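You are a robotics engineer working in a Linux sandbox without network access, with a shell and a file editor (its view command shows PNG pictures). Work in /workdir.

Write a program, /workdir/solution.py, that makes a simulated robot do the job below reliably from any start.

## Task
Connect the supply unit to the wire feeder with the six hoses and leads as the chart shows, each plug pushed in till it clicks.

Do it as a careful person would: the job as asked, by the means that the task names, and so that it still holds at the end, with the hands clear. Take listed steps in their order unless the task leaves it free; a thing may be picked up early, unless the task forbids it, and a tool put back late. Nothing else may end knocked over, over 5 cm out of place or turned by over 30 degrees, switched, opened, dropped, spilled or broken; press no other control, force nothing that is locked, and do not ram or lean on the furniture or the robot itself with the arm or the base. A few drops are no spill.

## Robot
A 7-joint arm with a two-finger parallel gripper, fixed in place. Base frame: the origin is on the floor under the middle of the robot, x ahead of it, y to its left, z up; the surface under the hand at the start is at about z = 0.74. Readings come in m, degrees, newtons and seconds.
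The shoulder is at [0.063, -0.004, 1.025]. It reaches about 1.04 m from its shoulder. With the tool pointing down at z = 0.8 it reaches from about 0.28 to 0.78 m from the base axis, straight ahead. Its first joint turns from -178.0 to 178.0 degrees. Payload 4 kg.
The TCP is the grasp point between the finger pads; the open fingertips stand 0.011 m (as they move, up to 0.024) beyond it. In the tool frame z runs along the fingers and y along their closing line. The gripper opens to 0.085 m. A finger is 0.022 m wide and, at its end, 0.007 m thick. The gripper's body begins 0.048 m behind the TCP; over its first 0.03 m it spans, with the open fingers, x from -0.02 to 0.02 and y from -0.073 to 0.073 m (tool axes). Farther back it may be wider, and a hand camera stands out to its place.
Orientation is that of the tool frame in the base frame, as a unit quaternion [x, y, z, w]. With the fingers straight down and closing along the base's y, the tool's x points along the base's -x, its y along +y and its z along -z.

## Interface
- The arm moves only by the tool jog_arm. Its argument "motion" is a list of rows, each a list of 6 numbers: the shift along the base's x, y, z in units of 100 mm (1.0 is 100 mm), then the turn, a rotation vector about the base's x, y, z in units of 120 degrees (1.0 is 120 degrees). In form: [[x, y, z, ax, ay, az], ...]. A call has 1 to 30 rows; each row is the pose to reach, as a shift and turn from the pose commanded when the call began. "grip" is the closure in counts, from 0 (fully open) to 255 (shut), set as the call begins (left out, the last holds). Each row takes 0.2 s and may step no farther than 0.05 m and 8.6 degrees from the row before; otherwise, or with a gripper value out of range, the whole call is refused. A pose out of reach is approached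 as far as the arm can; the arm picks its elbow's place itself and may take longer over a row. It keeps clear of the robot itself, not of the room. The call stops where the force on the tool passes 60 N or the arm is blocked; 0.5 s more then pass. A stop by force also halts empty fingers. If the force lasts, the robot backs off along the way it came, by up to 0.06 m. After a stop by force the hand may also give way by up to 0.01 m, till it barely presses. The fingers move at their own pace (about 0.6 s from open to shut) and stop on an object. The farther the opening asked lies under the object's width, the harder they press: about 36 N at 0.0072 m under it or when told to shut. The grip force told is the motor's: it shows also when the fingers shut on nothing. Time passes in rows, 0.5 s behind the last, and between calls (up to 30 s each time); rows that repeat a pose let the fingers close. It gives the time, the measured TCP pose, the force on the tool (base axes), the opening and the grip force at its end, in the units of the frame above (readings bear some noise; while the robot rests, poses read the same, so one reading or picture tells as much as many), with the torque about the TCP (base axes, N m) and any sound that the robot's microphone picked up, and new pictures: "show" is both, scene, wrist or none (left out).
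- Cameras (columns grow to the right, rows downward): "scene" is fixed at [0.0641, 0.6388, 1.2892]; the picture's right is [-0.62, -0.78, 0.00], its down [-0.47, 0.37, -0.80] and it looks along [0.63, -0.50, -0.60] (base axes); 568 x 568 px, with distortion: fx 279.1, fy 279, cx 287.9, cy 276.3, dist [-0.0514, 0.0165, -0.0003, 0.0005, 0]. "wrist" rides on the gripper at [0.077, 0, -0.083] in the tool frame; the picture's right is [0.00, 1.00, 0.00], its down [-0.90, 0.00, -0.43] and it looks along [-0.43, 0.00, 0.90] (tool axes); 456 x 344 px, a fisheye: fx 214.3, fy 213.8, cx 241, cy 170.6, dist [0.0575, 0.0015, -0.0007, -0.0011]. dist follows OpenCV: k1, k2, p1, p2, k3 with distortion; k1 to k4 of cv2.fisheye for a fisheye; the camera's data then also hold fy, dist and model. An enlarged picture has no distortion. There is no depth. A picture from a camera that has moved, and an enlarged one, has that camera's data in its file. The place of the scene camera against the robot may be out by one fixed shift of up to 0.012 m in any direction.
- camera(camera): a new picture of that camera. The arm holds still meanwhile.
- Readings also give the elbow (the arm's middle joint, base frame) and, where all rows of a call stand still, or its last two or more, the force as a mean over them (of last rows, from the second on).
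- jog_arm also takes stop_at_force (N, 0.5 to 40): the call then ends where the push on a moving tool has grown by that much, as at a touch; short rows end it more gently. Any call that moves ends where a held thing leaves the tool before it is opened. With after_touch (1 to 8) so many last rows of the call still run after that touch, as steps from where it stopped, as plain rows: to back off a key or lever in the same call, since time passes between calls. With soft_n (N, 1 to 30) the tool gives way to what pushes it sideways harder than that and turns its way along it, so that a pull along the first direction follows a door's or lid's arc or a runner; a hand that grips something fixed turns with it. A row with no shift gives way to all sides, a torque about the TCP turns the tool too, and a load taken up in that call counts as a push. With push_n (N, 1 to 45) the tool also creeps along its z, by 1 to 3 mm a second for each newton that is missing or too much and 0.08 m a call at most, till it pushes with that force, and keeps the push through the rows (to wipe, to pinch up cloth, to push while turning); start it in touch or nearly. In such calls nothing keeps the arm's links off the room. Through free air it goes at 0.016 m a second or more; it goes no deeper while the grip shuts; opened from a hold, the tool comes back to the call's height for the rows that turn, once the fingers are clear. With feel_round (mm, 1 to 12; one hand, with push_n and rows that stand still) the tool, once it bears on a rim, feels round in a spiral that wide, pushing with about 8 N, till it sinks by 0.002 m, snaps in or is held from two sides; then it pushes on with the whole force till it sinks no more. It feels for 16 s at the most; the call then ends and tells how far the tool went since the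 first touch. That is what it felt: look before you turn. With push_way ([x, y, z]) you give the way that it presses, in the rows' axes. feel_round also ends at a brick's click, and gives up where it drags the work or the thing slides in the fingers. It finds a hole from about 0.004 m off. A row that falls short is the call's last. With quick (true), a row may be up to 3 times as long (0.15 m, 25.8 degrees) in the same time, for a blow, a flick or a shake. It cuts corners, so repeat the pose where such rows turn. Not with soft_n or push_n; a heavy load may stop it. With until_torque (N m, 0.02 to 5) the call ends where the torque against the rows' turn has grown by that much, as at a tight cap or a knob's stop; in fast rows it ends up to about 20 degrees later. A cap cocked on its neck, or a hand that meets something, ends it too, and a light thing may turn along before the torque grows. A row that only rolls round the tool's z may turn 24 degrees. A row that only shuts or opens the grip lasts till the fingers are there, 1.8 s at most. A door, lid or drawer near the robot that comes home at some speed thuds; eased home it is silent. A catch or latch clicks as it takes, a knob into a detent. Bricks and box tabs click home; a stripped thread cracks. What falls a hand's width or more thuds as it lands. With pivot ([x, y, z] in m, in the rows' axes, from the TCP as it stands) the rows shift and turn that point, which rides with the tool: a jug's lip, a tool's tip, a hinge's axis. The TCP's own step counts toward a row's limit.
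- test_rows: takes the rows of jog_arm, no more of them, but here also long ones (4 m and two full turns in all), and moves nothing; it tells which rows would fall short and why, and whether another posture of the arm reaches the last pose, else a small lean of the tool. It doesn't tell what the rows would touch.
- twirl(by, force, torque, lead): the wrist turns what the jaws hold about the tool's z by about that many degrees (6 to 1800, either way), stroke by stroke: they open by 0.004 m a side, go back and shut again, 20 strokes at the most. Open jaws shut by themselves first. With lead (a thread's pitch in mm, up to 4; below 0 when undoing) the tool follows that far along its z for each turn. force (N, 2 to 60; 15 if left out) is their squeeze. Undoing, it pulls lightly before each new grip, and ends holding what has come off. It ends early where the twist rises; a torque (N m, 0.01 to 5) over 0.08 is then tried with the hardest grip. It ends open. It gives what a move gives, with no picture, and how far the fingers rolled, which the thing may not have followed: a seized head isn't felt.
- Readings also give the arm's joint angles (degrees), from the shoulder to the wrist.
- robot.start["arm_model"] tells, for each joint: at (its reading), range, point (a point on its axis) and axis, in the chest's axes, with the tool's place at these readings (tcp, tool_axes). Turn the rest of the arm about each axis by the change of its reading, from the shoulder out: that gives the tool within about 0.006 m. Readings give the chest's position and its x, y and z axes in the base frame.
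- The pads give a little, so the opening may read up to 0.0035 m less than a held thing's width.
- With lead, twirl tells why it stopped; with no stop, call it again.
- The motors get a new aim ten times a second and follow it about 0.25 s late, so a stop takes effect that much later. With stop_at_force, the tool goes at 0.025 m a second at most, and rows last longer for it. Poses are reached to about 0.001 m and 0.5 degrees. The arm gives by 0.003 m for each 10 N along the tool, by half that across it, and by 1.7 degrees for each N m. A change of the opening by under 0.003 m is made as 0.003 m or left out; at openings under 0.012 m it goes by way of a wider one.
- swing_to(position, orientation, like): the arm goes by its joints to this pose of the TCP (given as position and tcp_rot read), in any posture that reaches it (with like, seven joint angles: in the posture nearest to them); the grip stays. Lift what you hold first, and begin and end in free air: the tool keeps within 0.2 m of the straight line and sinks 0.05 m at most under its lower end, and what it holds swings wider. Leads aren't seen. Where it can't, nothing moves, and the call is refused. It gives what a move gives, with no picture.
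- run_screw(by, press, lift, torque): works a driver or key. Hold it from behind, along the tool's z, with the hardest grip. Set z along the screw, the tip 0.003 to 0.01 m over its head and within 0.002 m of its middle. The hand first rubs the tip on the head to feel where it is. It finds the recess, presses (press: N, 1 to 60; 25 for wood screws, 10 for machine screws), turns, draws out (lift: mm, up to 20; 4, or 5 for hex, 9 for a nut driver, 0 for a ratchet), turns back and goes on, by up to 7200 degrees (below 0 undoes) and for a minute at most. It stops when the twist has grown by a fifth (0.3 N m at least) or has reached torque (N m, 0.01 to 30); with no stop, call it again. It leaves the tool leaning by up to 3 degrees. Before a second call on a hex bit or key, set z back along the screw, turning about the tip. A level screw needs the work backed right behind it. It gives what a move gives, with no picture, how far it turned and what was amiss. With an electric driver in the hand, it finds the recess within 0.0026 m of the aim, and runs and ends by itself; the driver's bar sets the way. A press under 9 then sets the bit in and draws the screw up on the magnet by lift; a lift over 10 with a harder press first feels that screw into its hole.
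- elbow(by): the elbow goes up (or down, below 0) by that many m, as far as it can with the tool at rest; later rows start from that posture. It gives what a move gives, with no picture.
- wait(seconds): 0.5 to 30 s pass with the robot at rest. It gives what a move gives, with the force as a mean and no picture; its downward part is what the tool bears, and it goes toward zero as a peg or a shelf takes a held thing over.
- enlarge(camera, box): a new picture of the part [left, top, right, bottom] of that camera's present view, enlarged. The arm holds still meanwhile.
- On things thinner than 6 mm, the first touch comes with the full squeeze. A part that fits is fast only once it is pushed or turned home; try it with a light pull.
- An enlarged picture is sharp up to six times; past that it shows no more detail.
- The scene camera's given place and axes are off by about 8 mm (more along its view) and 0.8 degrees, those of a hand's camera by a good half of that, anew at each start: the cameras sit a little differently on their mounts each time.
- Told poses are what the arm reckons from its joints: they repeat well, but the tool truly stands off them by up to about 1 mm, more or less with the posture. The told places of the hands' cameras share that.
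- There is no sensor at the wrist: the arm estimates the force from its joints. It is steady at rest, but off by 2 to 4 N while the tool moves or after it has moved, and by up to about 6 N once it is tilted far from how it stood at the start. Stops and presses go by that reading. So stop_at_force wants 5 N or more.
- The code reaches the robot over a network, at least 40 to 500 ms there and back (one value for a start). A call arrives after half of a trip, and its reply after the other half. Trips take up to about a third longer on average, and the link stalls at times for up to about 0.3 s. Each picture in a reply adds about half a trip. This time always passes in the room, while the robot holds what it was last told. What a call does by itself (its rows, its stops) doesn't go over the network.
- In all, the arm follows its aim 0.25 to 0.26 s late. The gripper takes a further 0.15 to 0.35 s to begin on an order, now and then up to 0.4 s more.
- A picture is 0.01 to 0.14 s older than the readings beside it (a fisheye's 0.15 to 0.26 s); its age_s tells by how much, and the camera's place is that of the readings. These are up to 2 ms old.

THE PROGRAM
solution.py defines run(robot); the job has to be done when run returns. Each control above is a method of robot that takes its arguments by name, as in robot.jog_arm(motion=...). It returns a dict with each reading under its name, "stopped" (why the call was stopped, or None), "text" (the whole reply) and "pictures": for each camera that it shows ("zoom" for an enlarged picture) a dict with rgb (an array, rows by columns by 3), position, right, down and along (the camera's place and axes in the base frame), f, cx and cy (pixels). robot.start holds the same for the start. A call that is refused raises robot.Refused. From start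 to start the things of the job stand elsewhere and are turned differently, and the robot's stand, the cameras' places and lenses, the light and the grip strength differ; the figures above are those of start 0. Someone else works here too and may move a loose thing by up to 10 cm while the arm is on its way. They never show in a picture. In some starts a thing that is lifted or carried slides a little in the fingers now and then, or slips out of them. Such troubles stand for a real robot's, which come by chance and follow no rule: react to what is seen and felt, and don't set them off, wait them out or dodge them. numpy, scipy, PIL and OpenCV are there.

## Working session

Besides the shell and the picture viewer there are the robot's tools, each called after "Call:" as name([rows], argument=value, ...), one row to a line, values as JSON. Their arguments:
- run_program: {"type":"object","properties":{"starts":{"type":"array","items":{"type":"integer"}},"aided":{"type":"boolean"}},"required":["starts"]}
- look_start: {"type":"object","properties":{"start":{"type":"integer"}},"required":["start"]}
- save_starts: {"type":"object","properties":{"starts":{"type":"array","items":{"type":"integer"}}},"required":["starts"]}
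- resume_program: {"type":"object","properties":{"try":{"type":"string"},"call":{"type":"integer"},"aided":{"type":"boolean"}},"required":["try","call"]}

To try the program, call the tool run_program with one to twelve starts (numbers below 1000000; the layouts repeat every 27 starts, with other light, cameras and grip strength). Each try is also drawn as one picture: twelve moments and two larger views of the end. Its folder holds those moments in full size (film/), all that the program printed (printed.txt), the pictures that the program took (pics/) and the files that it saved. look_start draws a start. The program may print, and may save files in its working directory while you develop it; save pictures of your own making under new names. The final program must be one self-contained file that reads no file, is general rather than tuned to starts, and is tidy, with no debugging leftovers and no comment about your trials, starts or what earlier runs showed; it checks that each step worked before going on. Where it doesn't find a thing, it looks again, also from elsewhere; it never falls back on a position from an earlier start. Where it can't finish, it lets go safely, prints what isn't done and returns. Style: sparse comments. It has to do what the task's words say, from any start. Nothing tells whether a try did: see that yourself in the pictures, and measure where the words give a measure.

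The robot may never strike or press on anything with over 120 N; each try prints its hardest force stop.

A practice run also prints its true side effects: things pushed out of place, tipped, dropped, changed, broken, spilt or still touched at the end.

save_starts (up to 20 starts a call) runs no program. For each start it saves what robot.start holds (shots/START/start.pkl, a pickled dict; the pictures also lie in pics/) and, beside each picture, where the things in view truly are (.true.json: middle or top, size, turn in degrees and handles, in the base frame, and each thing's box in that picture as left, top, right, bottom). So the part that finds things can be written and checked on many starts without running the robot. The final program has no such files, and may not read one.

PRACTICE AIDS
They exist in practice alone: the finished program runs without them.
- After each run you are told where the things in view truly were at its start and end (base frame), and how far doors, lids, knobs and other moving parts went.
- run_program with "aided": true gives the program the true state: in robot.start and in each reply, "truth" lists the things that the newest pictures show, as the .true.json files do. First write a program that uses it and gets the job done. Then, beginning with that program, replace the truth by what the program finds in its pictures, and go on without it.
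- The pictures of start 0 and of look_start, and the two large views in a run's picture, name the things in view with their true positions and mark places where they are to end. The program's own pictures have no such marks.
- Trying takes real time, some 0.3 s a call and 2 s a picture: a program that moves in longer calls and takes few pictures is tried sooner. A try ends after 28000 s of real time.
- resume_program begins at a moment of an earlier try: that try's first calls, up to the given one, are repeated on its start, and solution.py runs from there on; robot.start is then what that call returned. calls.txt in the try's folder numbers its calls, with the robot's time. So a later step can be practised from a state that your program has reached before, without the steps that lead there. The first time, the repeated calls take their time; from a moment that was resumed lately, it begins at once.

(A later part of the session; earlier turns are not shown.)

View /workdir/v/s0.png

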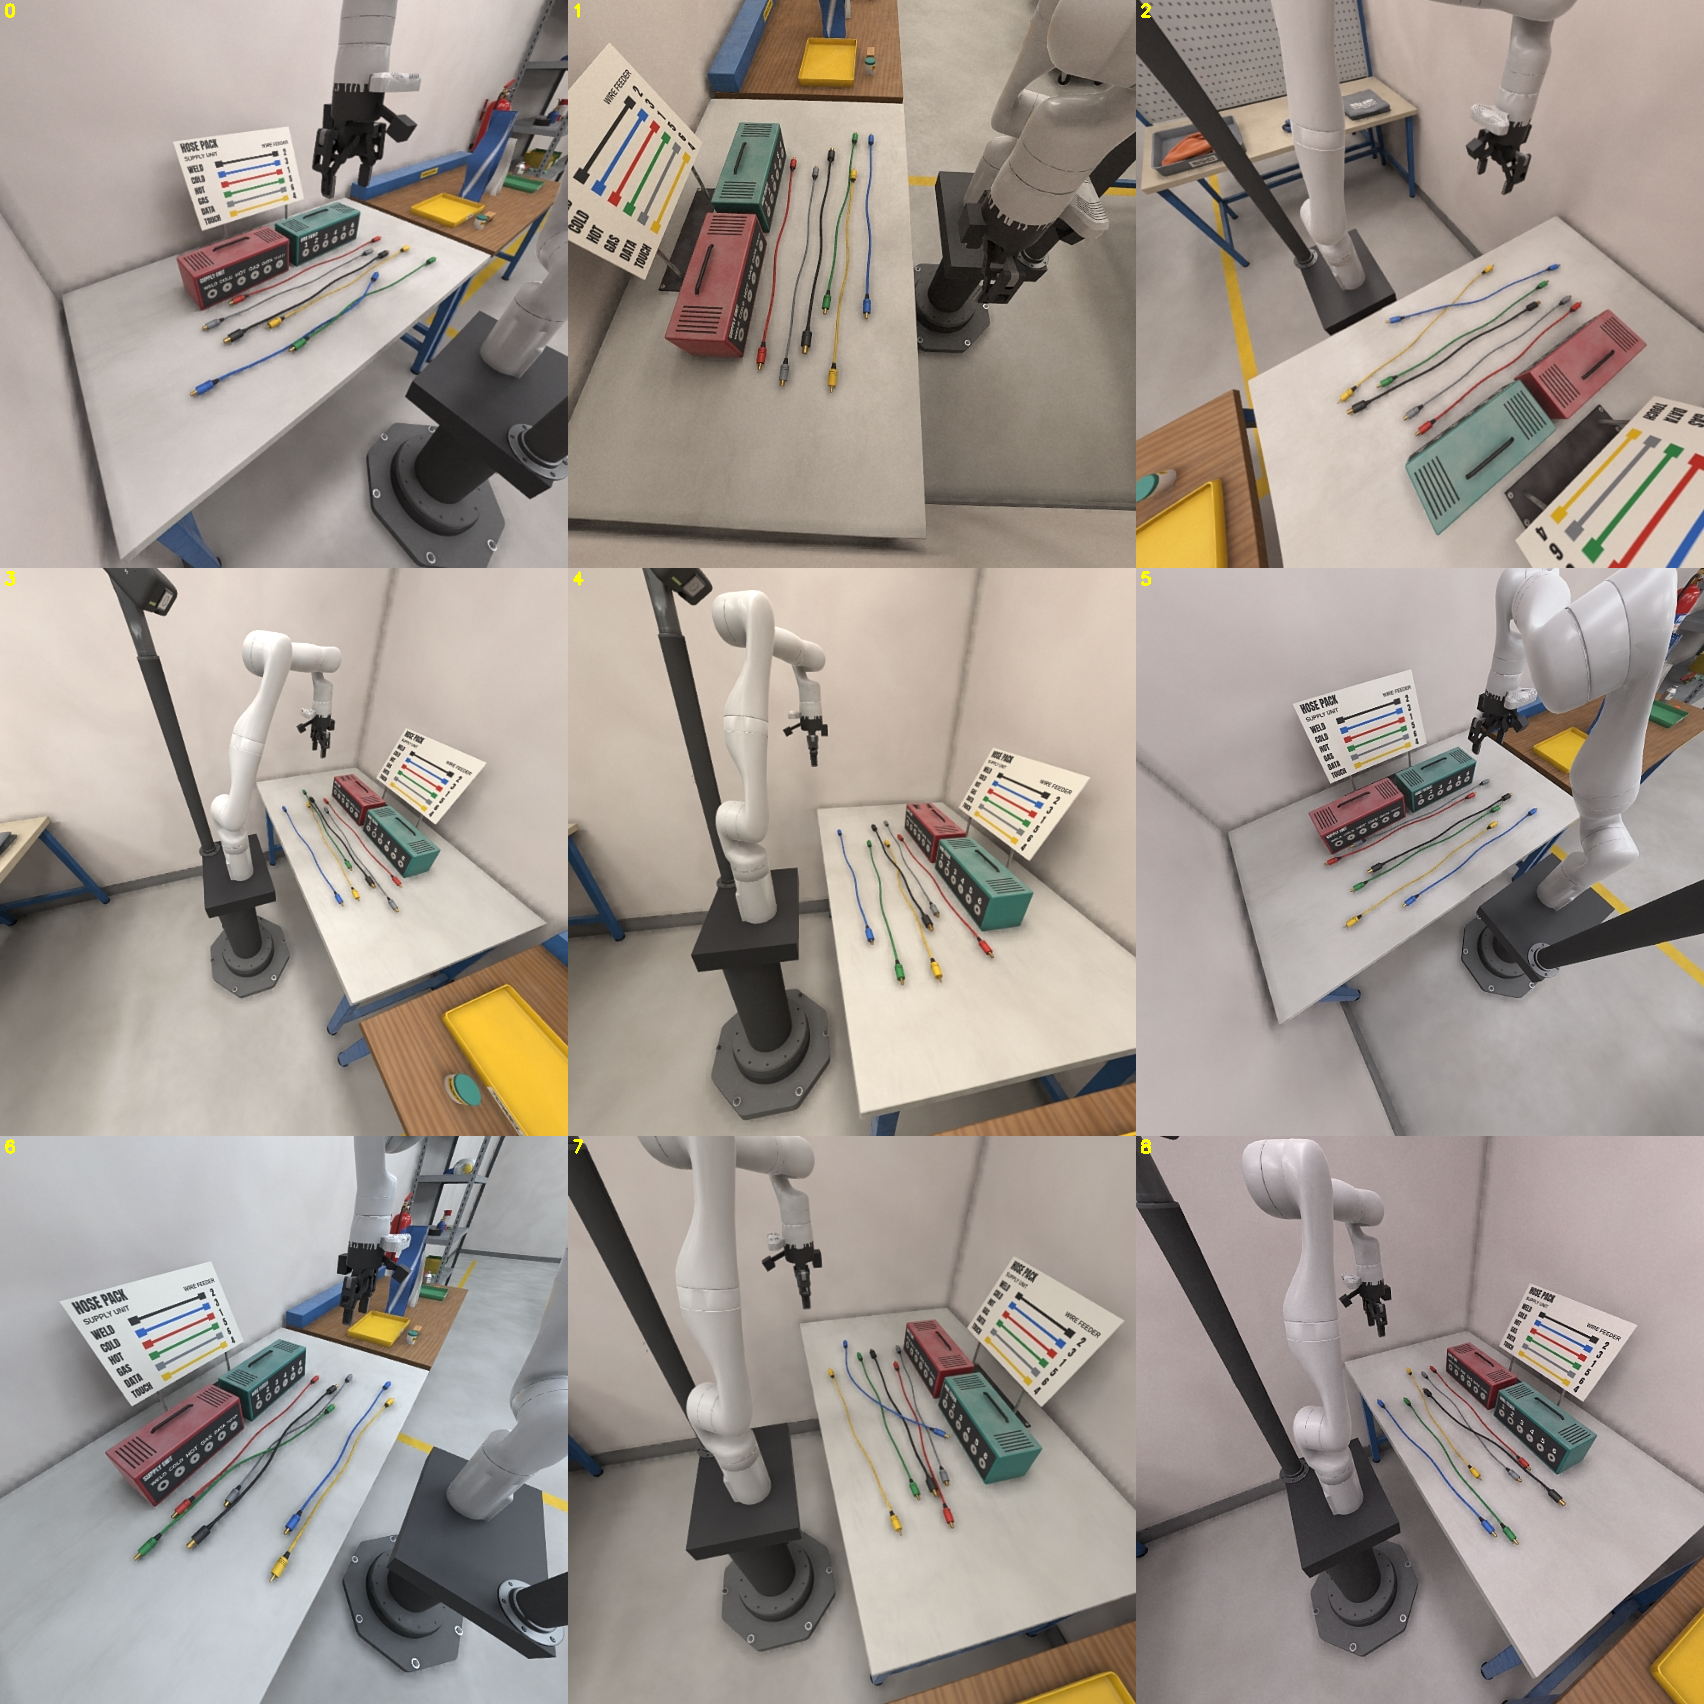

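View /workdir/v/w0.png

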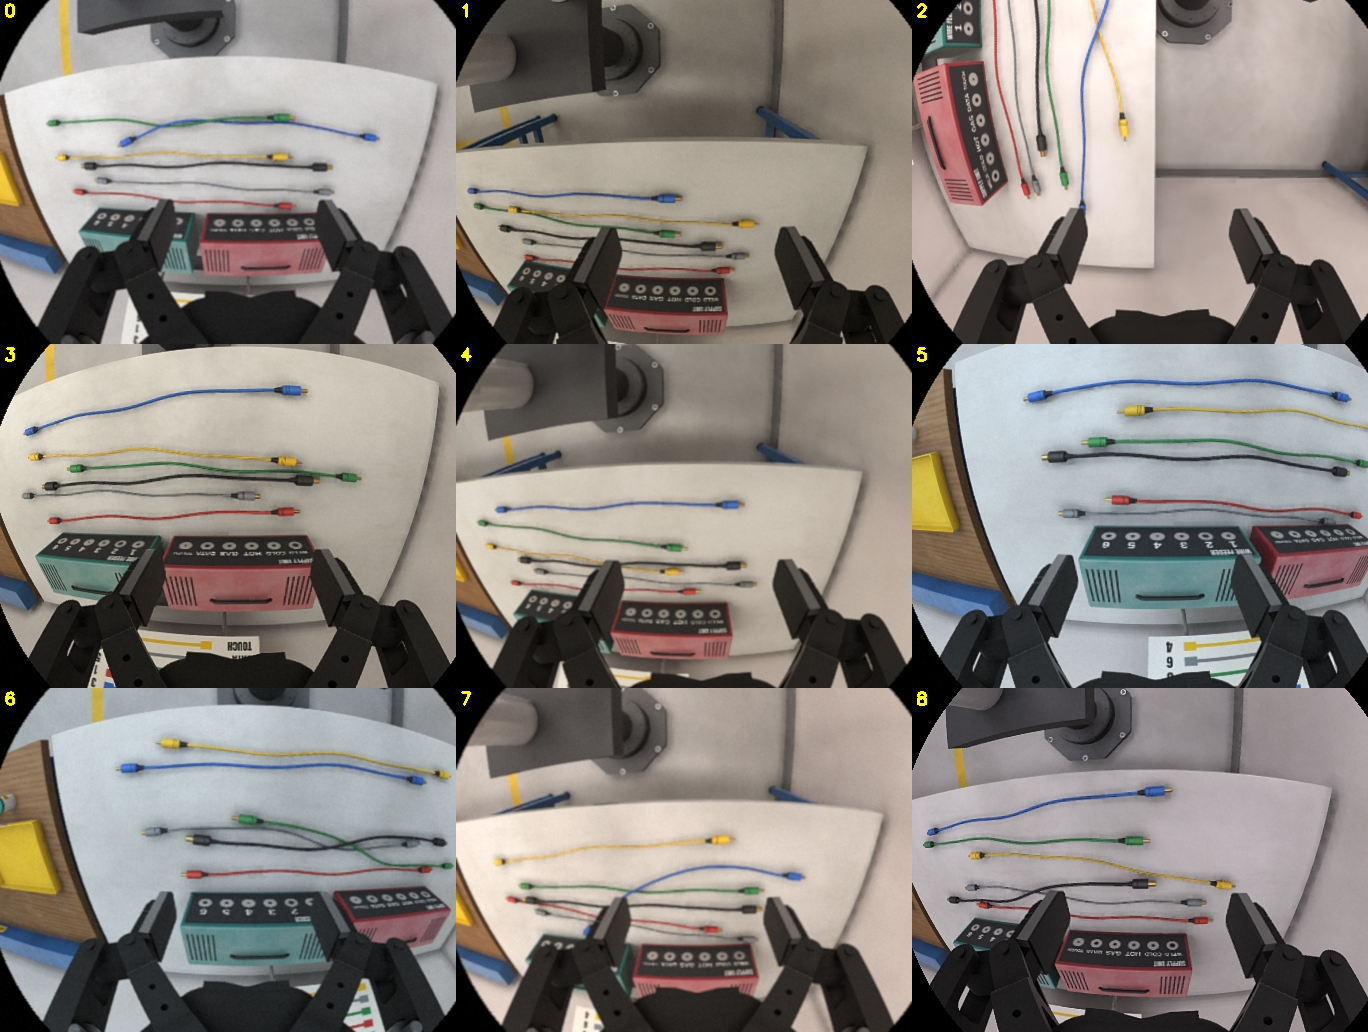

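View /workdir/v/s1.png

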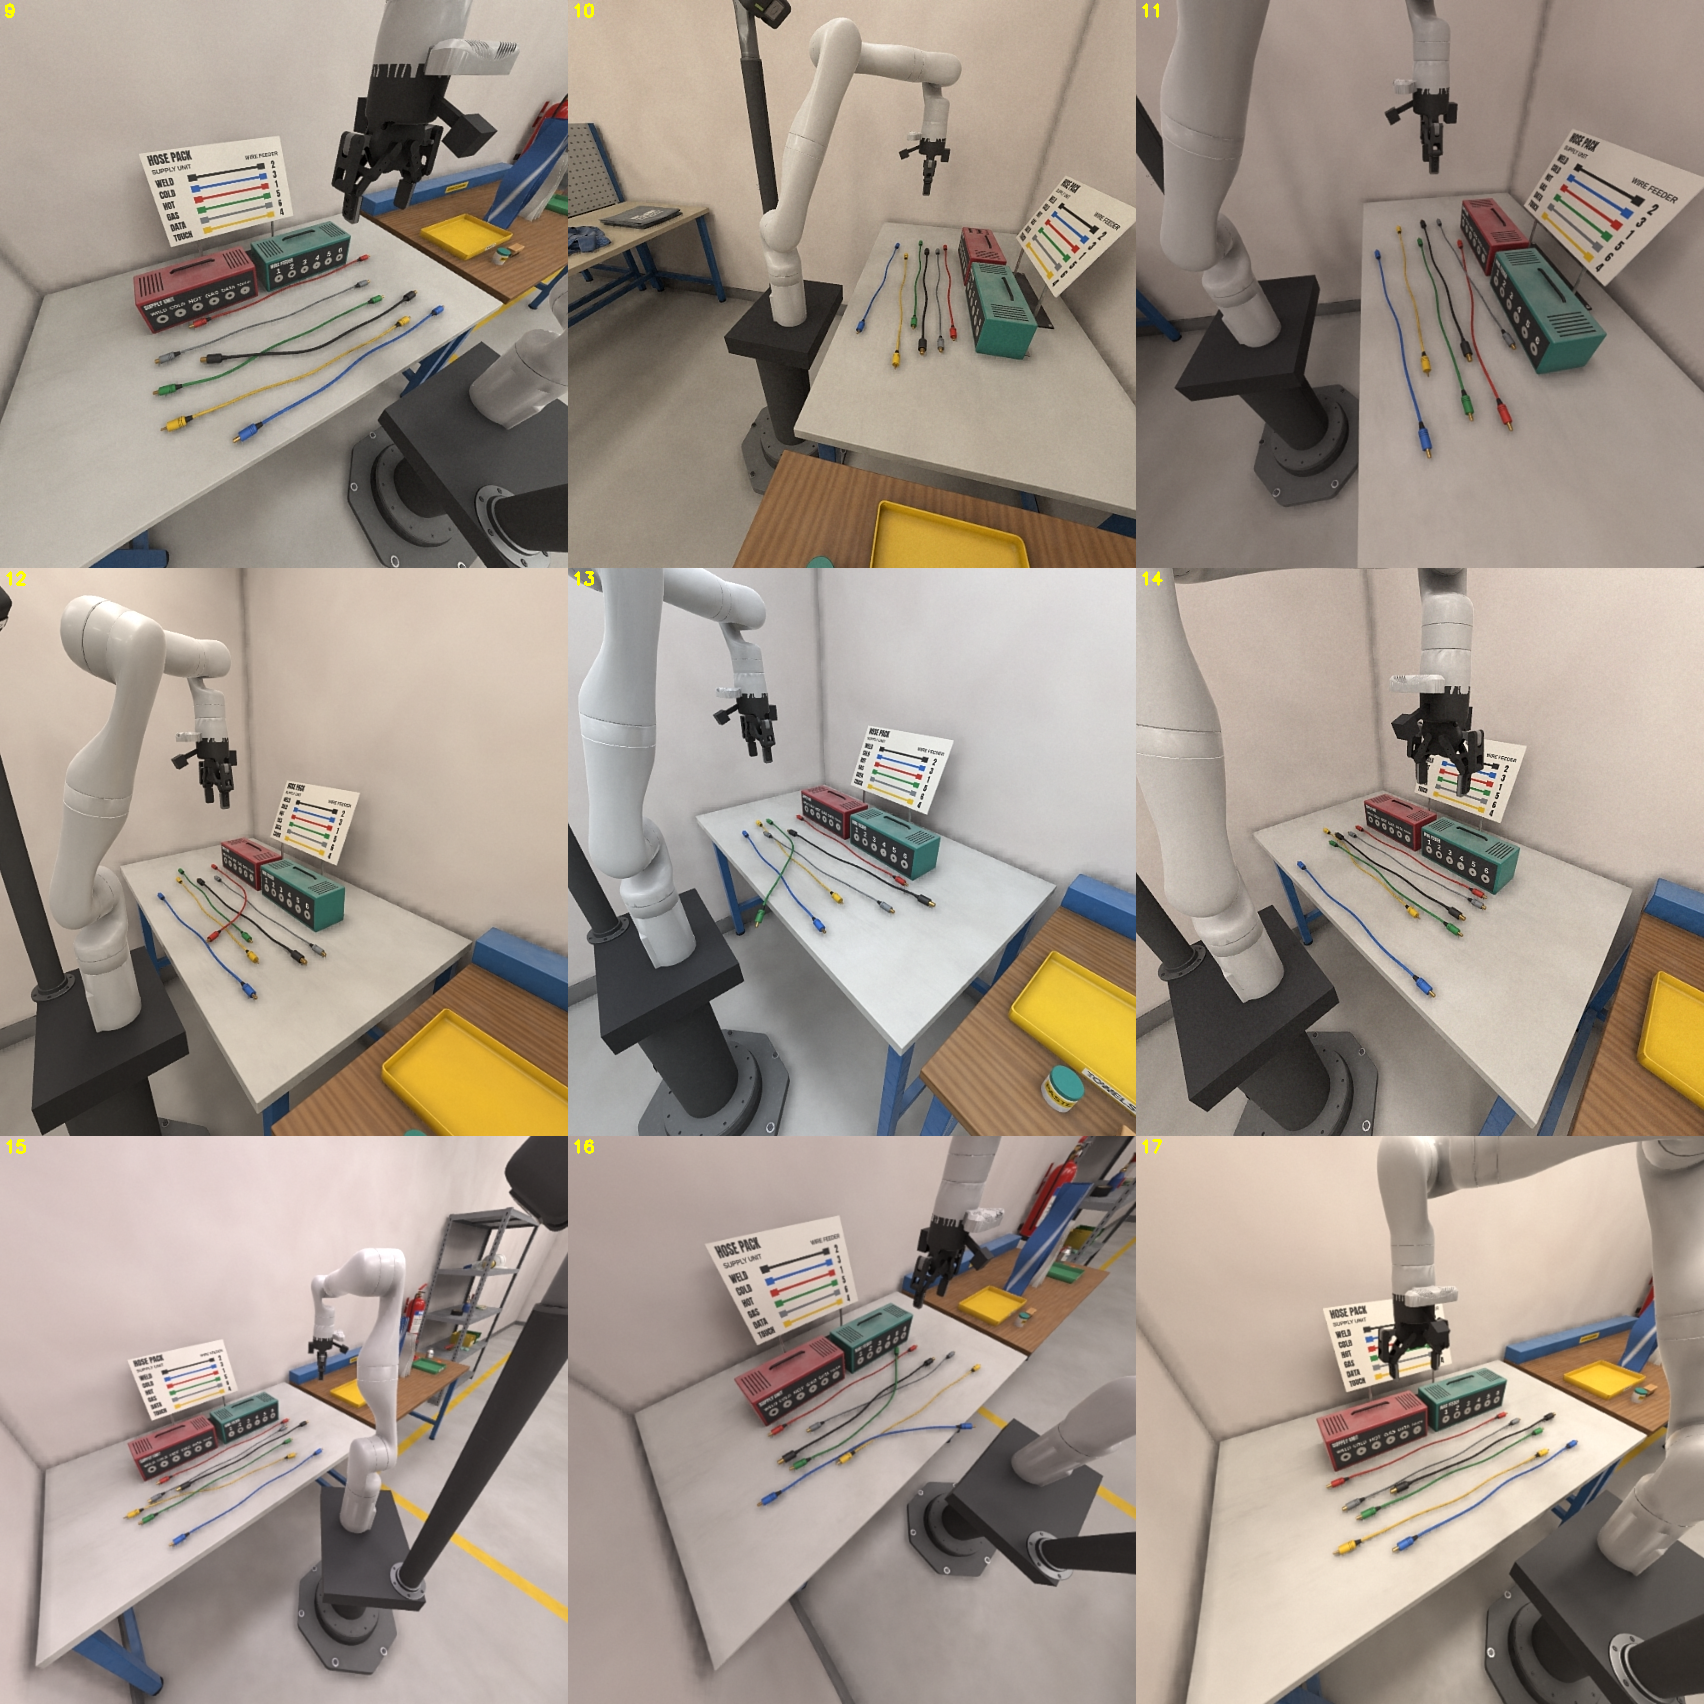

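View /workdir/v/s2.png

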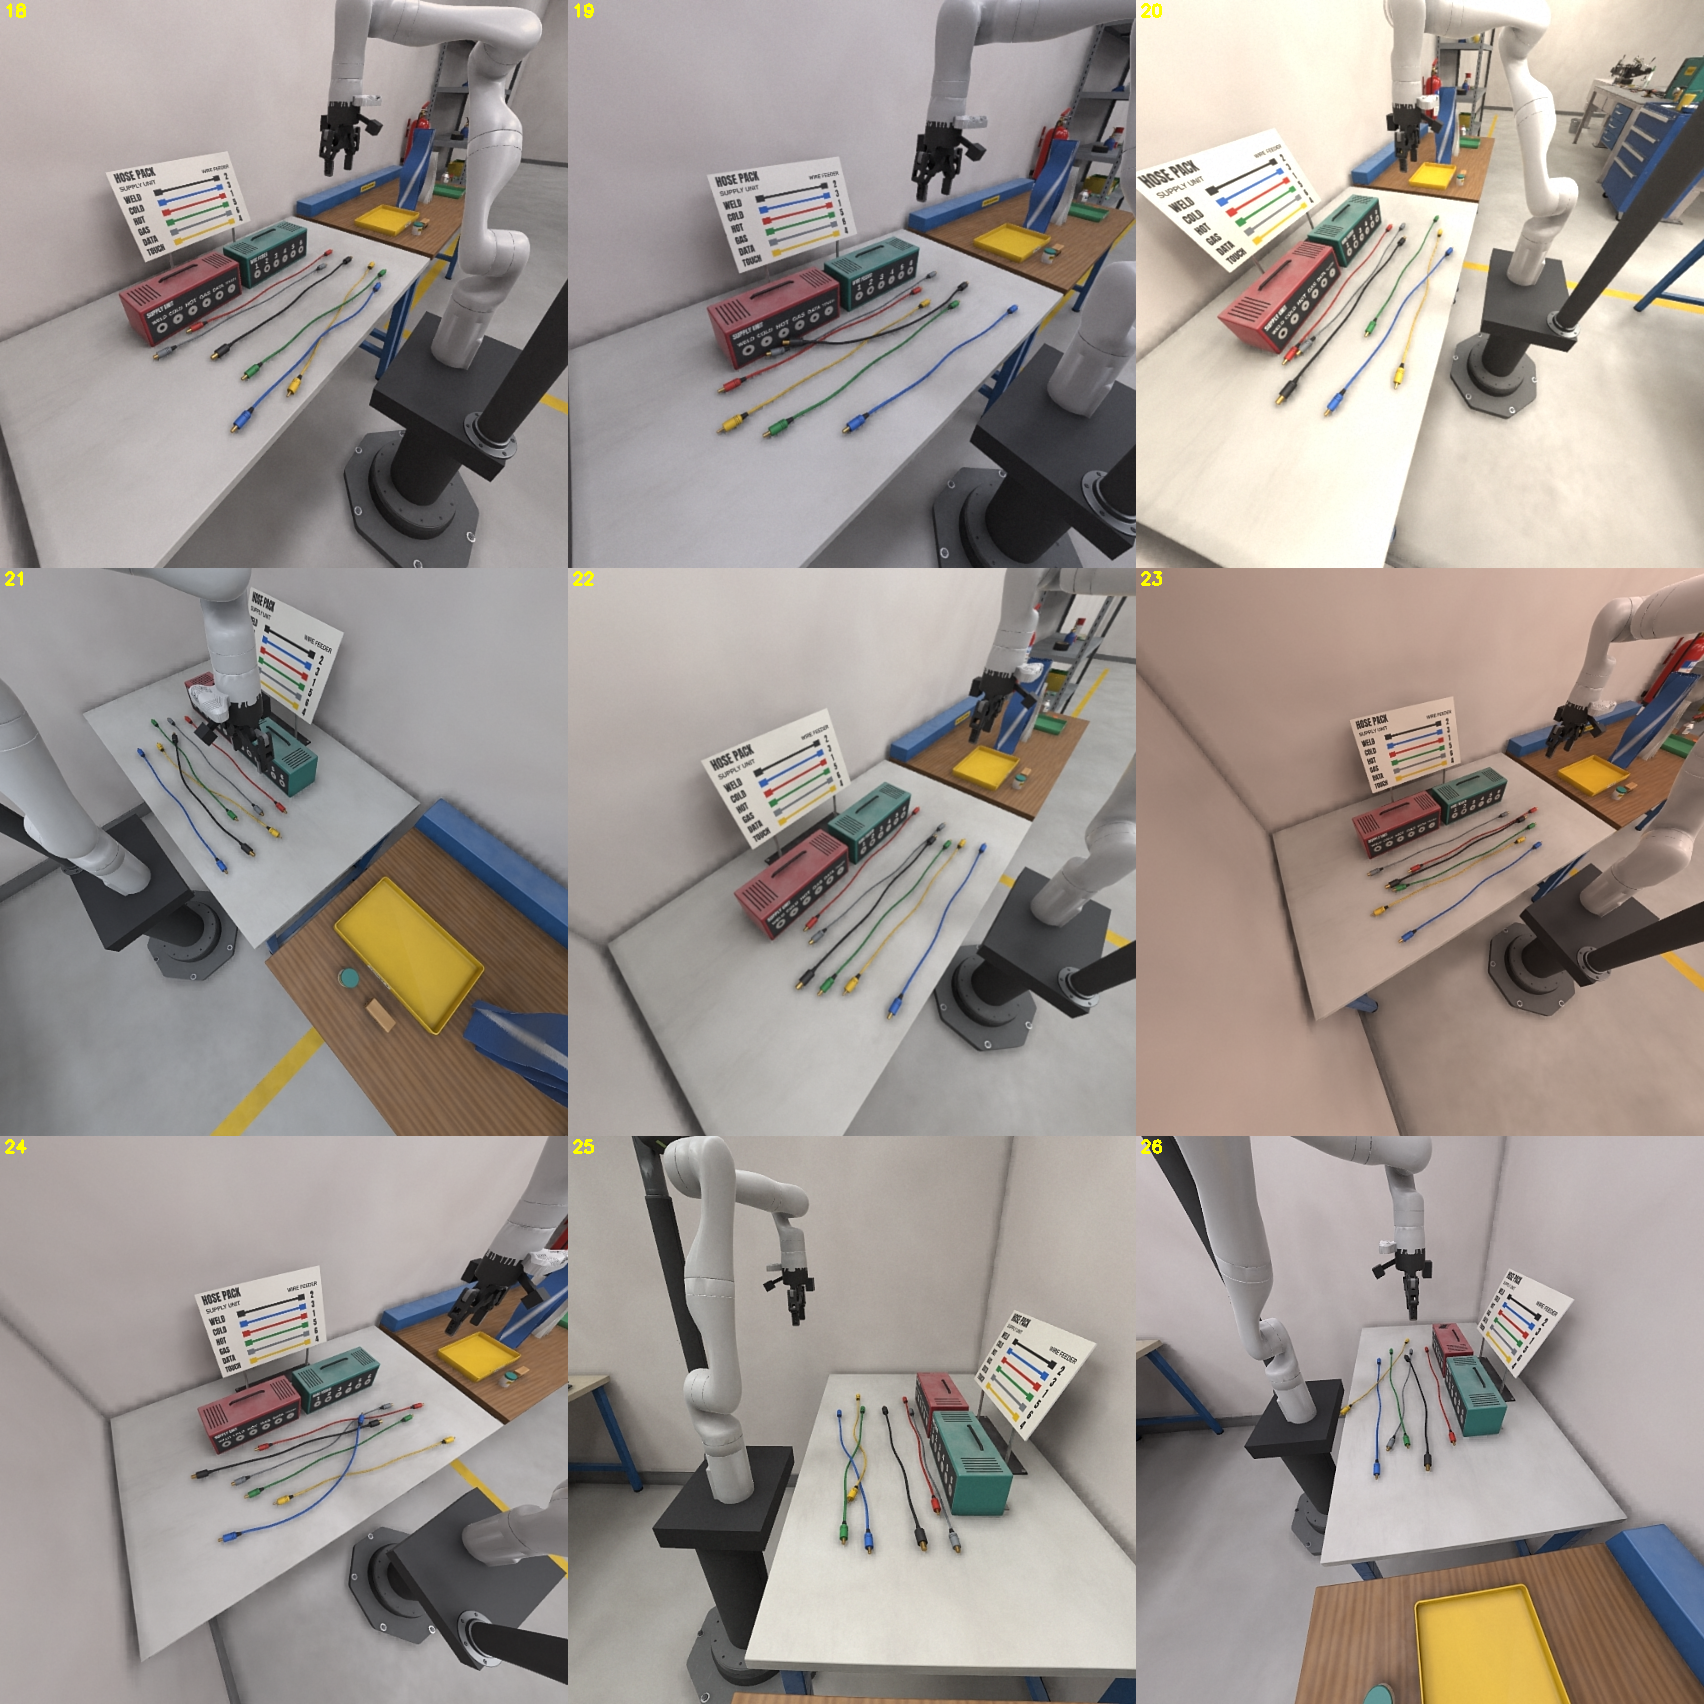

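```bash
cd /workdir; python3 -c "
import pickle,json
for s in range(27):
    d=pickle.load(open(f'shots/{s}/start.pkl','rb'))
    t=json.load(open(f'shots/{s}/pics/000_scene.true.json'))['things']
    w=d['pictures']['wrist']
    print(s,d['position'],d['tcp_rot'],d['chest position'],d['joint angles'],round(w['f']),w['rgb'].shape, set(x['name'] for x in t)-{'black current lead','black plug','blue coolant hose','blue plug','red coolant hose','red plug','green gas hose','green plug','grey control lead','grey plug','yellow sensing lead'})
    print('    ',[(x['name'][:3],*x['centre']) for x in t if 'plug' in x['name']])
"
```

```text
0 [0.3748, 0.2596, 1.1148] [0.0, 1.0, 0.0, 0.0] [0.0, 0.0002, 1.0249] [38.7, 13.0, -0.8, 79.0, 0.2, 88.1, 140.5] 214 (344, 456, 3) set()
     [('bla', 0.505, 0.449, 0.751), ('bla', 0.505, -0.149, 0.751), ('blu', 0.424, 0.571, 0.749), ('blu', 0.442, -0.018, 0.749), ('red', 0.617, 0.373, 0.749), ('red', 0.59, -0.222, 0.749), ('gre', 0.388, 0.344, 0.749), ('gre', 0.378, -0.25, 0.749), ('gre', 0.576, 0.473, 0.749), ('gre', 0.55, -0.12, 0.749)]
1 [0.2231, 0.4019, 1.0402] [0.0, 1.0, 0.0, 0.0] [0.0001, -0.0001, 1.0248] [65.7, 17.9, -2.8, 86.0, 0.9, 76.1, 111.4] 214 (344, 456, 3) set()
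     [('bla', 0.51, 0.428, 0.751), ('bla', 0.502, -0.17, 0.751), ('blu', 0.377, 0.34, 0.749), ('blu', 0.378, -0.256, 0.749), ('red', 0.604, 0.468, 0.749), ('red', 0.617, -0.127, 0.749), ('gre', 0.473, 0.334, 0.749), ('gre', 0.431, -0.26, 0.749), ('gre', 0.549, 0.501, 0.749), ('gre', 0.544, -0.092, 0.749)]
2 [0.4579, -0.1596, 1.0875] [0.0, 1.0, 0.0, -0.001] [0.0, -0.0001, 1.0249] [2.2, 17.2, 34.0, 80.7, -9.5, 85.0, -148.6] 214 (344, 456, 3) set()
     [('bla', 0.518, -0.413, 0.751), ('bla', -0.079, -0.384, 0.751), ('blu', 0.698, -0.343, 0.749), ('blu', 0.117, -0.219, 0.749), ('red', 0.641, -0.492, 0.749), ('red', 0.045, -0.515, 0.749), ('gre', 0.608, -0.373, 0.749), ('gre', 0.012, -0.367, 0.749), ('gre', 0.629, -0.457, 0.749), ('gre', 0.036, -0.469, 0.749)]
3 [0.4731, 0.2677, 1.0715] [0.0, 1.0, 0.001, 0.001] [-0.0001, -0.0001, 1.0247] [23.9, 26.0, -15.0, 69.1, 6.5, 85.6, 142.0] 214 (344, 456, 3) set()
     [('bla', 0.514, 0.398, 0.751), ('bla', 0.509, -0.2, 0.751), ('blu', 0.343, 0.362, 0.749), ('blu', 0.365, -0.234, 0.749), ('red', 0.584, 0.365, 0.749), ('red', 0.606, -0.23, 0.749), ('gre', 0.505, 0.496, 0.749), ('gre', 0.473, -0.099, 0.749), ('gre', 0.549, 0.281, 0.749), ('gre', 0.531, -0.312, 0.749)]
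4 [0.2476, 0.3872, 1.0782] [0.0, 1.0, 0.0, 0.0] [0.0002, 0.0, 1.0248] [63.7, 16.4, -0.4, 81.0, 0.1, 82.6, 116.0] 214 (344, 456, 3) set()
     [('bla', 0.504, 0.477, 0.751), ('bla', 0.512, -0.121, 0.751), ('blu', 0.344, 0.456, 0.749), ('blu', 0.348, -0.14, 0.749), ('red', 0.593, 0.367, 0.749), ('red', 0.621, -0.228, 0.749), ('gre', 0.45, 0.335, 0.749), ('gre', 0.391, -0.258, 0.749), ('gre', 0.572, 0.516, 0.749), ('gre', 0.552, -0.077, 0.749)]
5 [0.4595, -0.0007, 1.054] [0.0, 1.0, 0.001, 0.0] [-0.0001, -0.0, 1.025] [54.6, 33.3, 91.1, 92.1, -33.3, 88.9, -142.6] 214 (344, 456, 3) set()
     [('bla', 0.458, 0.418, 0.751), ('bla', 0.447, -0.179, 0.751), ('blu', 0.296, 0.385, 0.749), ('blu', 0.331, -0.21, 0.749), ('red', 0.567, 0.532, 0.749), ('red', 0.536, -0.063, 0.749), ('gre', 0.43, 0.497, 0.749), ('gre', 0.425, -0.099, 0.749), ('gre', 0.584, 0.426, 0.749), ('gre', 0.565, -0.167, 0.749)]
6 [0.4467, -0.1085, 1.0557] [-0.001, 1.0, 0.0, -0.001] [0.0, -0.0, 1.0248] [15.6, 14.8, 41.1, 90.8, -9.8, 78.2, -153.3] 214 (344, 456, 3) set()
     [('bla', 0.507, 0.406, 0.751), ('bla', 0.516, -0.188, 0.751), ('blu', 0.366, 0.273, 0.749), ('blu', 0.366, -0.323, 0.749), ('red', 0.589, 0.386, 0.749), ('red', 0.597, -0.21, 0.749), ('gre', 0.579, 0.484, 0.749), ('gre', 0.475, -0.097, 0.749), ('gre', 0.517, 0.301, 0.749), ('gre', 0.497, -0.286, 0.749)]
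7 [0.2689, 0.3732, 1.0598] [0.0, 1.0, 0.0, 0.0] [0.0001, 0.0001, 1.0248] [58.7, 16.5, -2.6, 84.4, 0.8, 79.2, 118.7] 214 (344, 456, 3) set()
     [('bla', 0.513, 0.5, 0.751), ('bla', 0.506, -0.097, 0.751), ('blu', 0.424, 0.597, 0.749), ('blu', 0.599, 0.067, 0.749), ('red', 0.578, 0.408, 0.749), ('red', 0.513, -0.184, 0.749), ('gre', 0.46, 0.498, 0.749), ('gre', 0.46, -0.098, 0.749), ('gre', 0.621, 0.511, 0.749), ('gre', 0.55, -0.078, 0.749)]
8 [0.3156, 0.3344, 1.0604] [0.0, 1.0, 0.0, 0.0] [-0.0001, -0.0003, 1.0247] [52.4, 15.5, -0.1, 85.6, 0.1, 78.9, 127.5] 214 (344, 456, 3) set()
     [('bla', 0.491, 0.312, 0.751), ('bla', 0.578, -0.276, 0.751), ('blu', 0.299, 0.339, 0.749), ('blu', 0.357, -0.254, 0.749), ('red', 0.598, 0.453, 0.749), ('red', 0.584, -0.142, 0.749), ('gre', 0.394, 0.3, 0.749), ('gre', 0.394, -0.295, 0.749), ('gre', 0.542, 0.43, 0.749), ('gre', 0.526, -0.161, 0.749)]
9 [0.296, 0.2321, 1.1377] [-0.001, 1.0, 0.0, 0.0] [0.0001, -0.0001, 1.0248] [43.0, 2.3, -1.3, 87.4, 0.0, 90.3, 135.8] 214 (344, 456, 3) set()
     [('bla', 0.441, 0.497, 0.751), ('bla', 0.367, -0.085, 0.751), ('blu', 0.255, 0.482, 0.749), ('blu', 0.288, -0.113, 0.749), ('red', 0.57, 0.501, 0.749), ('red', 0.587, -0.095, 0.749), ('gre', 0.416, 0.609, 0.749), ('gre', 0.407, 0.014, 0.749), ('gre', 0.499, 0.597, 0.749), ('gre', 0.481, 0.004, 0.749)]
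10 [0.4162, 0.3207, 1.0803] [-0.001, 1.0, -0.001, 0.001] [-0.0002, -0.0001, 1.0248] [42.3, 23.2, 0.7, 70.8, -0.2, 86.0, 138.4] 214 (344, 456, 3) set()
     [('bla', 0.456, 0.561, 0.751), ('bla', 0.455, -0.037, 0.751), ('blu', 0.32, 0.594, 0.749), ('blu', 0.277, 0.0, 0.749), ('red', 0.539, 0.631, 0.749), ('red', 0.54, 0.035, 0.749), ('gre', 0.425, 0.653, 0.749), ('gre', 0.427, 0.057, 0.749), ('gre', 0.503, 0.575, 0.749), ('gre', 0.504, -0.018, 0.749)]
11 [0.5216, 0.1519, 1.0865] [0.0, 1.0, 0.0, 0.0] [-0.0001, 0.0, 1.0247] [-6.7, 30.4, -45.7, 67.1, 21.3, 90.6, 145.4] 214 (344, 456, 3) set()
     [('bla', 0.552, 0.46, 0.751), ('bla', 0.558, -0.138, 0.751), ('blu', 0.365, 0.281, 0.749), ('blu', 0.431, -0.312, 0.749), ('red', 0.661, 0.296, 0.749), ('red', 0.591, -0.293, 0.749), ('gre', 0.521, 0.332, 0.749), ('gre', 0.525, -0.264, 0.749), ('gre', 0.619, 0.464, 0.749), ('gre', 0.668, -0.127, 0.749)]
12 [0.366, 0.0893, 1.1495] [0.0, 1.0, 0.002, 0.0] [-0.0003, 0.0001, 1.0248] [-51.8, 23.7, -99.5, 85.4, 23.4, 97.9, 134.9] 214 (344, 456, 3) set()
     [('bla', 0.447, 0.509, 0.751), ('bla', 0.479, -0.088, 0.751), ('blu', 0.282, 0.48, 0.749), ('blu', 0.318, -0.115, 0.749), ('red', 0.557, 0.625, 0.749), ('red', 0.337, 0.131, 0.749), ('gre', 0.419, 0.667, 0.749), ('gre', 0.415, 0.071, 0.749), ('gre', 0.516, 0.497, 0.749), ('gre', 0.542, -0.096, 0.749)]
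13 [0.3945, 0.1404, 1.1126] [0.0, 1.0, 0.0, 0.001] [-0.0, 0.0001, 1.0249] [-28.6, 16.0, -67.4, 85.7, 14.7, 88.0, 141.5] 214 (344, 456, 3) set()
     [('bla', 0.564, 0.331, 0.751), ('bla', 0.642, -0.262, 0.751), ('blu', 0.414, 0.442, 0.749), ('blu', 0.362, -0.151, 0.749), ('red', 0.664, 0.441, 0.749), ('red', 0.66, -0.155, 0.749), ('gre', 0.541, 0.488, 0.749), ('gre', 0.272, 0.007, 0.716), ('gre', 0.481, 0.38, 0.749), ('gre', 0.541, -0.21, 0.749)]
14 [0.4168, -0.1892, 1.1359] [0.0, 1.0, 0.0, 0.0] [-0.0002, -0.0, 1.0247] [-6.5, 12.6, 28.7, 76.8, -6.0, 92.0, -145.5] 214 (344, 456, 3) set()
     [('bla', 0.502, 0.41, 0.751), ('bla', 0.5, -0.188, 0.751), ('blu', 0.305, 0.329, 0.749), ('blu', 0.294, -0.267, 0.749), ('red', 0.601, 0.41, 0.749), ('red', 0.612, -0.186, 0.749), ('gre', 0.456, 0.378, 0.749), ('gre', 0.455, -0.216, 0.749), ('gre', 0.549, 0.385, 0.749), ('gre', 0.574, -0.208, 0.749)]
15 [0.1809, -0.4226, 1.0609] [0.001, 1.0, 0.0, 0.0] [-0.0, -0.0, 1.0249] [-72.7, 17.9, 2.1, 82.1, -0.7, 80.0, -105.2] 214 (344, 456, 3) set()
     [('bla', 0.66, -0.078, 0.751), ('bla', 0.243, -0.507, 0.751), ('blu', 0.59, 0.118, 0.749), ('blu', 0.173, -0.308, 0.749), ('red', 0.752, -0.099, 0.749), ('red', 0.336, -0.526, 0.749), ('gre', 0.722, 0.062, 0.749), ('gre', 0.309, -0.368, 0.749), ('gre', 0.739, -0.021, 0.749), ('gre', 0.34, -0.46, 0.749)]
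16 [0.4845, 0.0273, 1.0467] [0.0, 1.0, 0.0, 0.001] [0.0001, 0.0, 1.0247] [-39.9, 33.4, -73.8, 85.4, 32.1, 85.1, 146.0] 214 (344, 456, 3) set()
     [('bla', 0.514, 0.473, 0.751), ('bla', 0.501, -0.123, 0.751), ('blu', 0.451, 0.567, 0.749), ('blu', 0.25, 0.023, 0.749), ('red', 0.61, 0.455, 0.749), ('red', 0.594, -0.141, 0.749), ('gre', 0.477, 0.461, 0.749), ('gre', 0.623, -0.079, 0.749), ('gre', 0.546, 0.363, 0.749), ('gre', 0.47, -0.223, 0.749)]
17 [0.4708, 0.2717, 1.064] [0.0, 1.0, 0.001, 0.0] [-0.0001, 0.0, 1.0247] [21.6, 26.7, -19.9, 70.0, 8.8, 84.6, 139.6] 214 (344, 456, 3) set()
     [('bla', 0.448, 0.336, 0.751), ('bla', 0.449, -0.262, 0.751), ('blu', 0.311, 0.396, 0.749), ('blu', 0.316, -0.2, 0.749), ('red', 0.55, 0.478, 0.749), ('red', 0.546, -0.118, 0.749), ('gre', 0.421, 0.438, 0.749), ('gre', 0.416, -0.158, 0.749), ('gre', 0.464, 0.461, 0.749), ('gre', 0.494, -0.131, 0.749)]
18 [0.443, -0.0226, 1.1268] [-0.001, 1.0, -0.001, 0.001] [-0.0001, 0.0, 1.0249] [120.7, -35.4, 80.6, 82.9, 35.8, 101.1, 145.9] 214 (344, 456, 3) set()
     [('bla', 0.496, 0.367, 0.751), ('bla', 0.495, -0.231, 0.751), ('blu', 0.324, 0.454, 0.749), ('blu', 0.329, -0.14, 0.749), ('red', 0.619, 0.356, 0.749), ('red', 0.588, -0.239, 0.749), ('gre', 0.395, 0.36, 0.749), ('gre', 0.355, -0.233, 0.749), ('gre', 0.601, 0.462, 0.749), ('gre', 0.543, -0.129, 0.749)]
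19 [0.4579, 0.0464, 1.1012] [0.0, 1.0, -0.002, 0.001] [0.0001, 0.0001, 1.0247] [-37.4, 23.2, -66.7, 81.4, 21.5, 89.0, 152.2] 214 (344, 456, 3) set()
     [('bla', 0.574, 0.375, 0.758), ('bla', 0.45, -0.189, 0.751), ('blu', 0.317, 0.398, 0.749), ('blu', 0.284, -0.197, 0.749), ('red', 0.557, 0.546, 0.749), ('red', 0.535, -0.049, 0.749), ('gre', 0.406, 0.517, 0.749), ('gre', 0.413, -0.079, 0.749), ('gre', 0.58, 0.422, 0.751), ('gre', 0.565, -0.17, 0.749)]
20 [0.4618, -0.0409, 1.0544] [0.0, 1.0, 0.0, 0.001] [-0.0, 0.0, 1.0246] [121.4, -43.7, 81.8, 91.2, 43.4, 94.7, 141.8] 214 (344, 456, 3) set()
     [('bla', 0.563, 0.541, 0.751), ('bla', 0.51, -0.055, 0.751), ('blu', 0.448, 0.531, 0.749), ('blu', 0.32, -0.049, 0.749), ('red', 0.614, 0.464, 0.749), ('red', 0.595, -0.132, 0.749), ('gre', 0.456, 0.334, 0.749), ('gre', 0.423, -0.261, 0.749), ('gre', 0.592, 0.434, 0.749), ('gre', 0.545, -0.156, 0.749)]
21 [0.4475, -0.1054, 1.0443] [0.0, 1.0, 0.0, 0.0] [-0.0, 0.0001, 1.0247] [16.6, 15.3, 41.9, 92.5, -10.4, 76.3, -153.2] 214 (344, 456, 3) set()
     [('bla', 0.439, 0.442, 0.751), ('bla', 0.367, -0.14, 0.751), ('blu', 0.302, 0.46, 0.749), ('blu', 0.277, -0.135, 0.749), ('red', 0.54, 0.509, 0.749), ('red', 0.544, -0.087, 0.749), ('gre', 0.423, 0.587, 0.749), ('gre', 0.404, -0.007, 0.749), ('gre', 0.479, 0.548, 0.749), ('gre', 0.481, -0.045, 0.749)]
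22 [0.4317, -0.0746, 1.1306] [0.0, 1.0, 0.0, 0.0] [0.0, 0.0001, 1.0248] [24.0, 10.0, 44.3, 82.4, -7.0, 90.4, -160.3] 214 (344, 456, 3) set()
     [('bla', 0.456, 0.578, 0.751), ('bla', 0.46, -0.02, 0.751), ('blu', 0.258, 0.489, 0.749), ('blu', 0.305, -0.106, 0.749), ('red', 0.552, 0.47, 0.749), ('red', 0.591, -0.125, 0.749), ('gre', 0.408, 0.556, 0.749), ('gre', 0.409, -0.04, 0.749), ('gre', 0.511, 0.486, 0.749), ('gre', 0.469, -0.106, 0.749)]
23 [0.4515, -0.087, 1.0588] [0.0, 1.0, 0.0, -0.001] [0.0001, -0.0001, 1.0246] [17.3, 14.3, 39.1, 90.3, -9.1, 78.7, -157.3] 214 (344, 456, 3) set()
     [('bla', 0.456, 0.542, 0.751), ('bla', 0.459, -0.056, 0.751), ('blu', 0.277, 0.584, 0.749), ('blu', 0.325, -0.01, 0.749), ('red', 0.473, 0.448, 0.749), ('red', 0.474, -0.148, 0.749), ('gre', 0.431, 0.528, 0.749), ('gre', 0.41, -0.067, 0.749), ('gre', 0.533, 0.577, 0.749), ('gre', 0.519, -0.015, 0.749)]
24 [0.4513, -0.0876, 1.1423] [0.0, 1.0, 0.0, 0.0] [0.0, -0.0002, 1.0248] [13.9, 12.8, 35.6, 76.2, -7.4, 93.3, -159.4] 214 (344, 456, 3) set()
     [('bla', 0.602, 0.588, 0.751), ('bla', 0.495, -0.001, 0.751), ('blu', 0.397, 0.575, 0.749), ('blu', 0.528, 0.034, 0.758), ('red', 0.599, 0.381, 0.749), ('red', 0.479, -0.201, 0.749), ('gre', 0.474, 0.471, 0.749), ('gre', 0.455, -0.125, 0.749), ('gre', 0.528, 0.491, 0.749), ('gre', 0.534, -0.094, 0.749)]
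25 [0.1861, 0.3775, 1.1045] [-0.001, 1.0, 0.0, 0.0] [0.0001, 0.0, 1.0248] [70.6, 11.6, -0.9, 82.6, 0.2, 85.8, 108.6] 214 (344, 456, 3) set()
     [('bla', 0.466, 0.451, 0.751), ('bla', 0.513, -0.146, 0.751), ('blu', 0.295, 0.428, 0.749), ('blu', 0.403, -0.156, 0.749), ('red', 0.552, 0.549, 0.749), ('red', 0.563, -0.047, 0.749), ('gre', 0.382, 0.459, 0.749), ('gre', 0.349, -0.134, 0.749), ('gre', 0.564, 0.441, 0.749), ('gre', 0.583, -0.151, 0.749)]
26 [0.4596, 0.0283, 1.072] [0.001, 1.0, 0.001, 0.001] [-0.0001, 0.0001, 1.0249] [-41.8, 25.6, -69.6, 86.1, 24.0, 84.7, 151.9] 214 (344, 456, 3) set()
     [('bla', 0.455, 0.339, 0.751), ('bla', 0.47, -0.255, 0.751), ('blu', 0.322, 0.331, 0.749), ('blu', 0.326, -0.265, 0.749), ('red', 0.56, 0.42, 0.749), ('red', 0.559, -0.176, 0.749), ('gre', 0.381, 0.422, 0.749), ('gre', 0.416, -0.172, 0.749), ('gre', 0.479, 0.404, 0.749), ('gre', 0.368, -0.175, 0.749)]
```

```bash
cd /workdir; cat > lib0.py <<'E'
import numpy as np, cv2, pickle, time
from scipy.spatial.transform import Rotation as Rot

def frame(yaw, tilt=0.0):
    """fingers point down, leaning by tilt toward heading yaw; camera behind"""
    return Rot.from_euler('z', yaw, degrees=True) * Rot.from_euler('y', -tilt, degrees=True) * Rot.from_quat([0,1,0,0])

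class A:
    def __init__(s, robot):
        s.r=robot; s.last=robot.start; s.n=0
    @property
    def p(s): return np.array(s.last['position'])
    @property
    def R(s): return Rot.from_quat(s.last['tcp_rot'])
    def go(s, p, R=None, step=0.04, ang=7, hold=0, **kw):
        p=np.array(p,float); R=s.R if R is None else R
        d=p-s.p; w=(R*s.R.inv()).as_rotvec(degrees=True)
        n=int(max(1,np.ceil(np.linalg.norm(d)/step),np.ceil(np.linalg.norm(w)/ang)))
        rows=[list(d*k/n*10)+list(w*k/n/120) for k in range(1,n+1)]
        rows+= [rows[-1]]*hold
        s.last=s.r.jog_arm(motion=[[float(x) for x in r] for r in rows], **kw)
        print('go',np.round(p,4),'->',s.last['position'],'F',s.last['contact_force'],'T',s.last['wrist_torque'],'w',s.last['grip_width'],s.last['grip_force'],s.last['stopped'],s.last['joint angles'],s.last['time_s'])
        return s.last
    def pic(s,name,cam='wrist',box=None):
        o=s.r.camera(camera=cam) if box is None else s.r.enlarge(camera=cam,box=box)
        P=list(o['pictures'].values())[0]
        P=dict(P); P['tcp']=s.last['position']; P['q']=s.last['tcp_rot']
        pickle.dump(P,open(name+'.pkl','wb'))
        cv2.imwrite(name+'.png',P['rgb'][...,::-1])
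        print(name,{k:(v if k!='rgb' else v.shape) for k,v in P.items()})
        print(o['text'])
        return P
E
cat lib0.py > solution.py; cat >> solution.py <<'E'
def run(robot):
    a=A(robot)
    a.go([0.52,0.28,0.92],frame(0,20))
    print(a.last['text'])
    a.pic('e1')
    a.pic('e1z',box=[160,100,320,220])
    a.go([0.58,0.28,0.85],frame(0,30))
    a.pic('e2')
    a.pic('e2z',box=[160,100,320,220])
    a.go([0.58,0.0,0.85],frame(0,30))
    a.pic('e3')
    a.go([0.55,0.14,1.0],frame(0,65))
    a.pic('e4')
    a.pic('e4z',box=[120,0,360,180])
    a.go([0.5,0.3,0.95],frame(0,0))
    a.go([0.5,0.40,0.84],frame(0,0))
    a.pic('e5')
    a.pic('e5z',box=[140,100,340,250])
    a.pic('e6','scene',box=[170,180,370,380])
    a.pic('e7','scene',box=[300,0,440,210])
E
```

```text
(no output)
```

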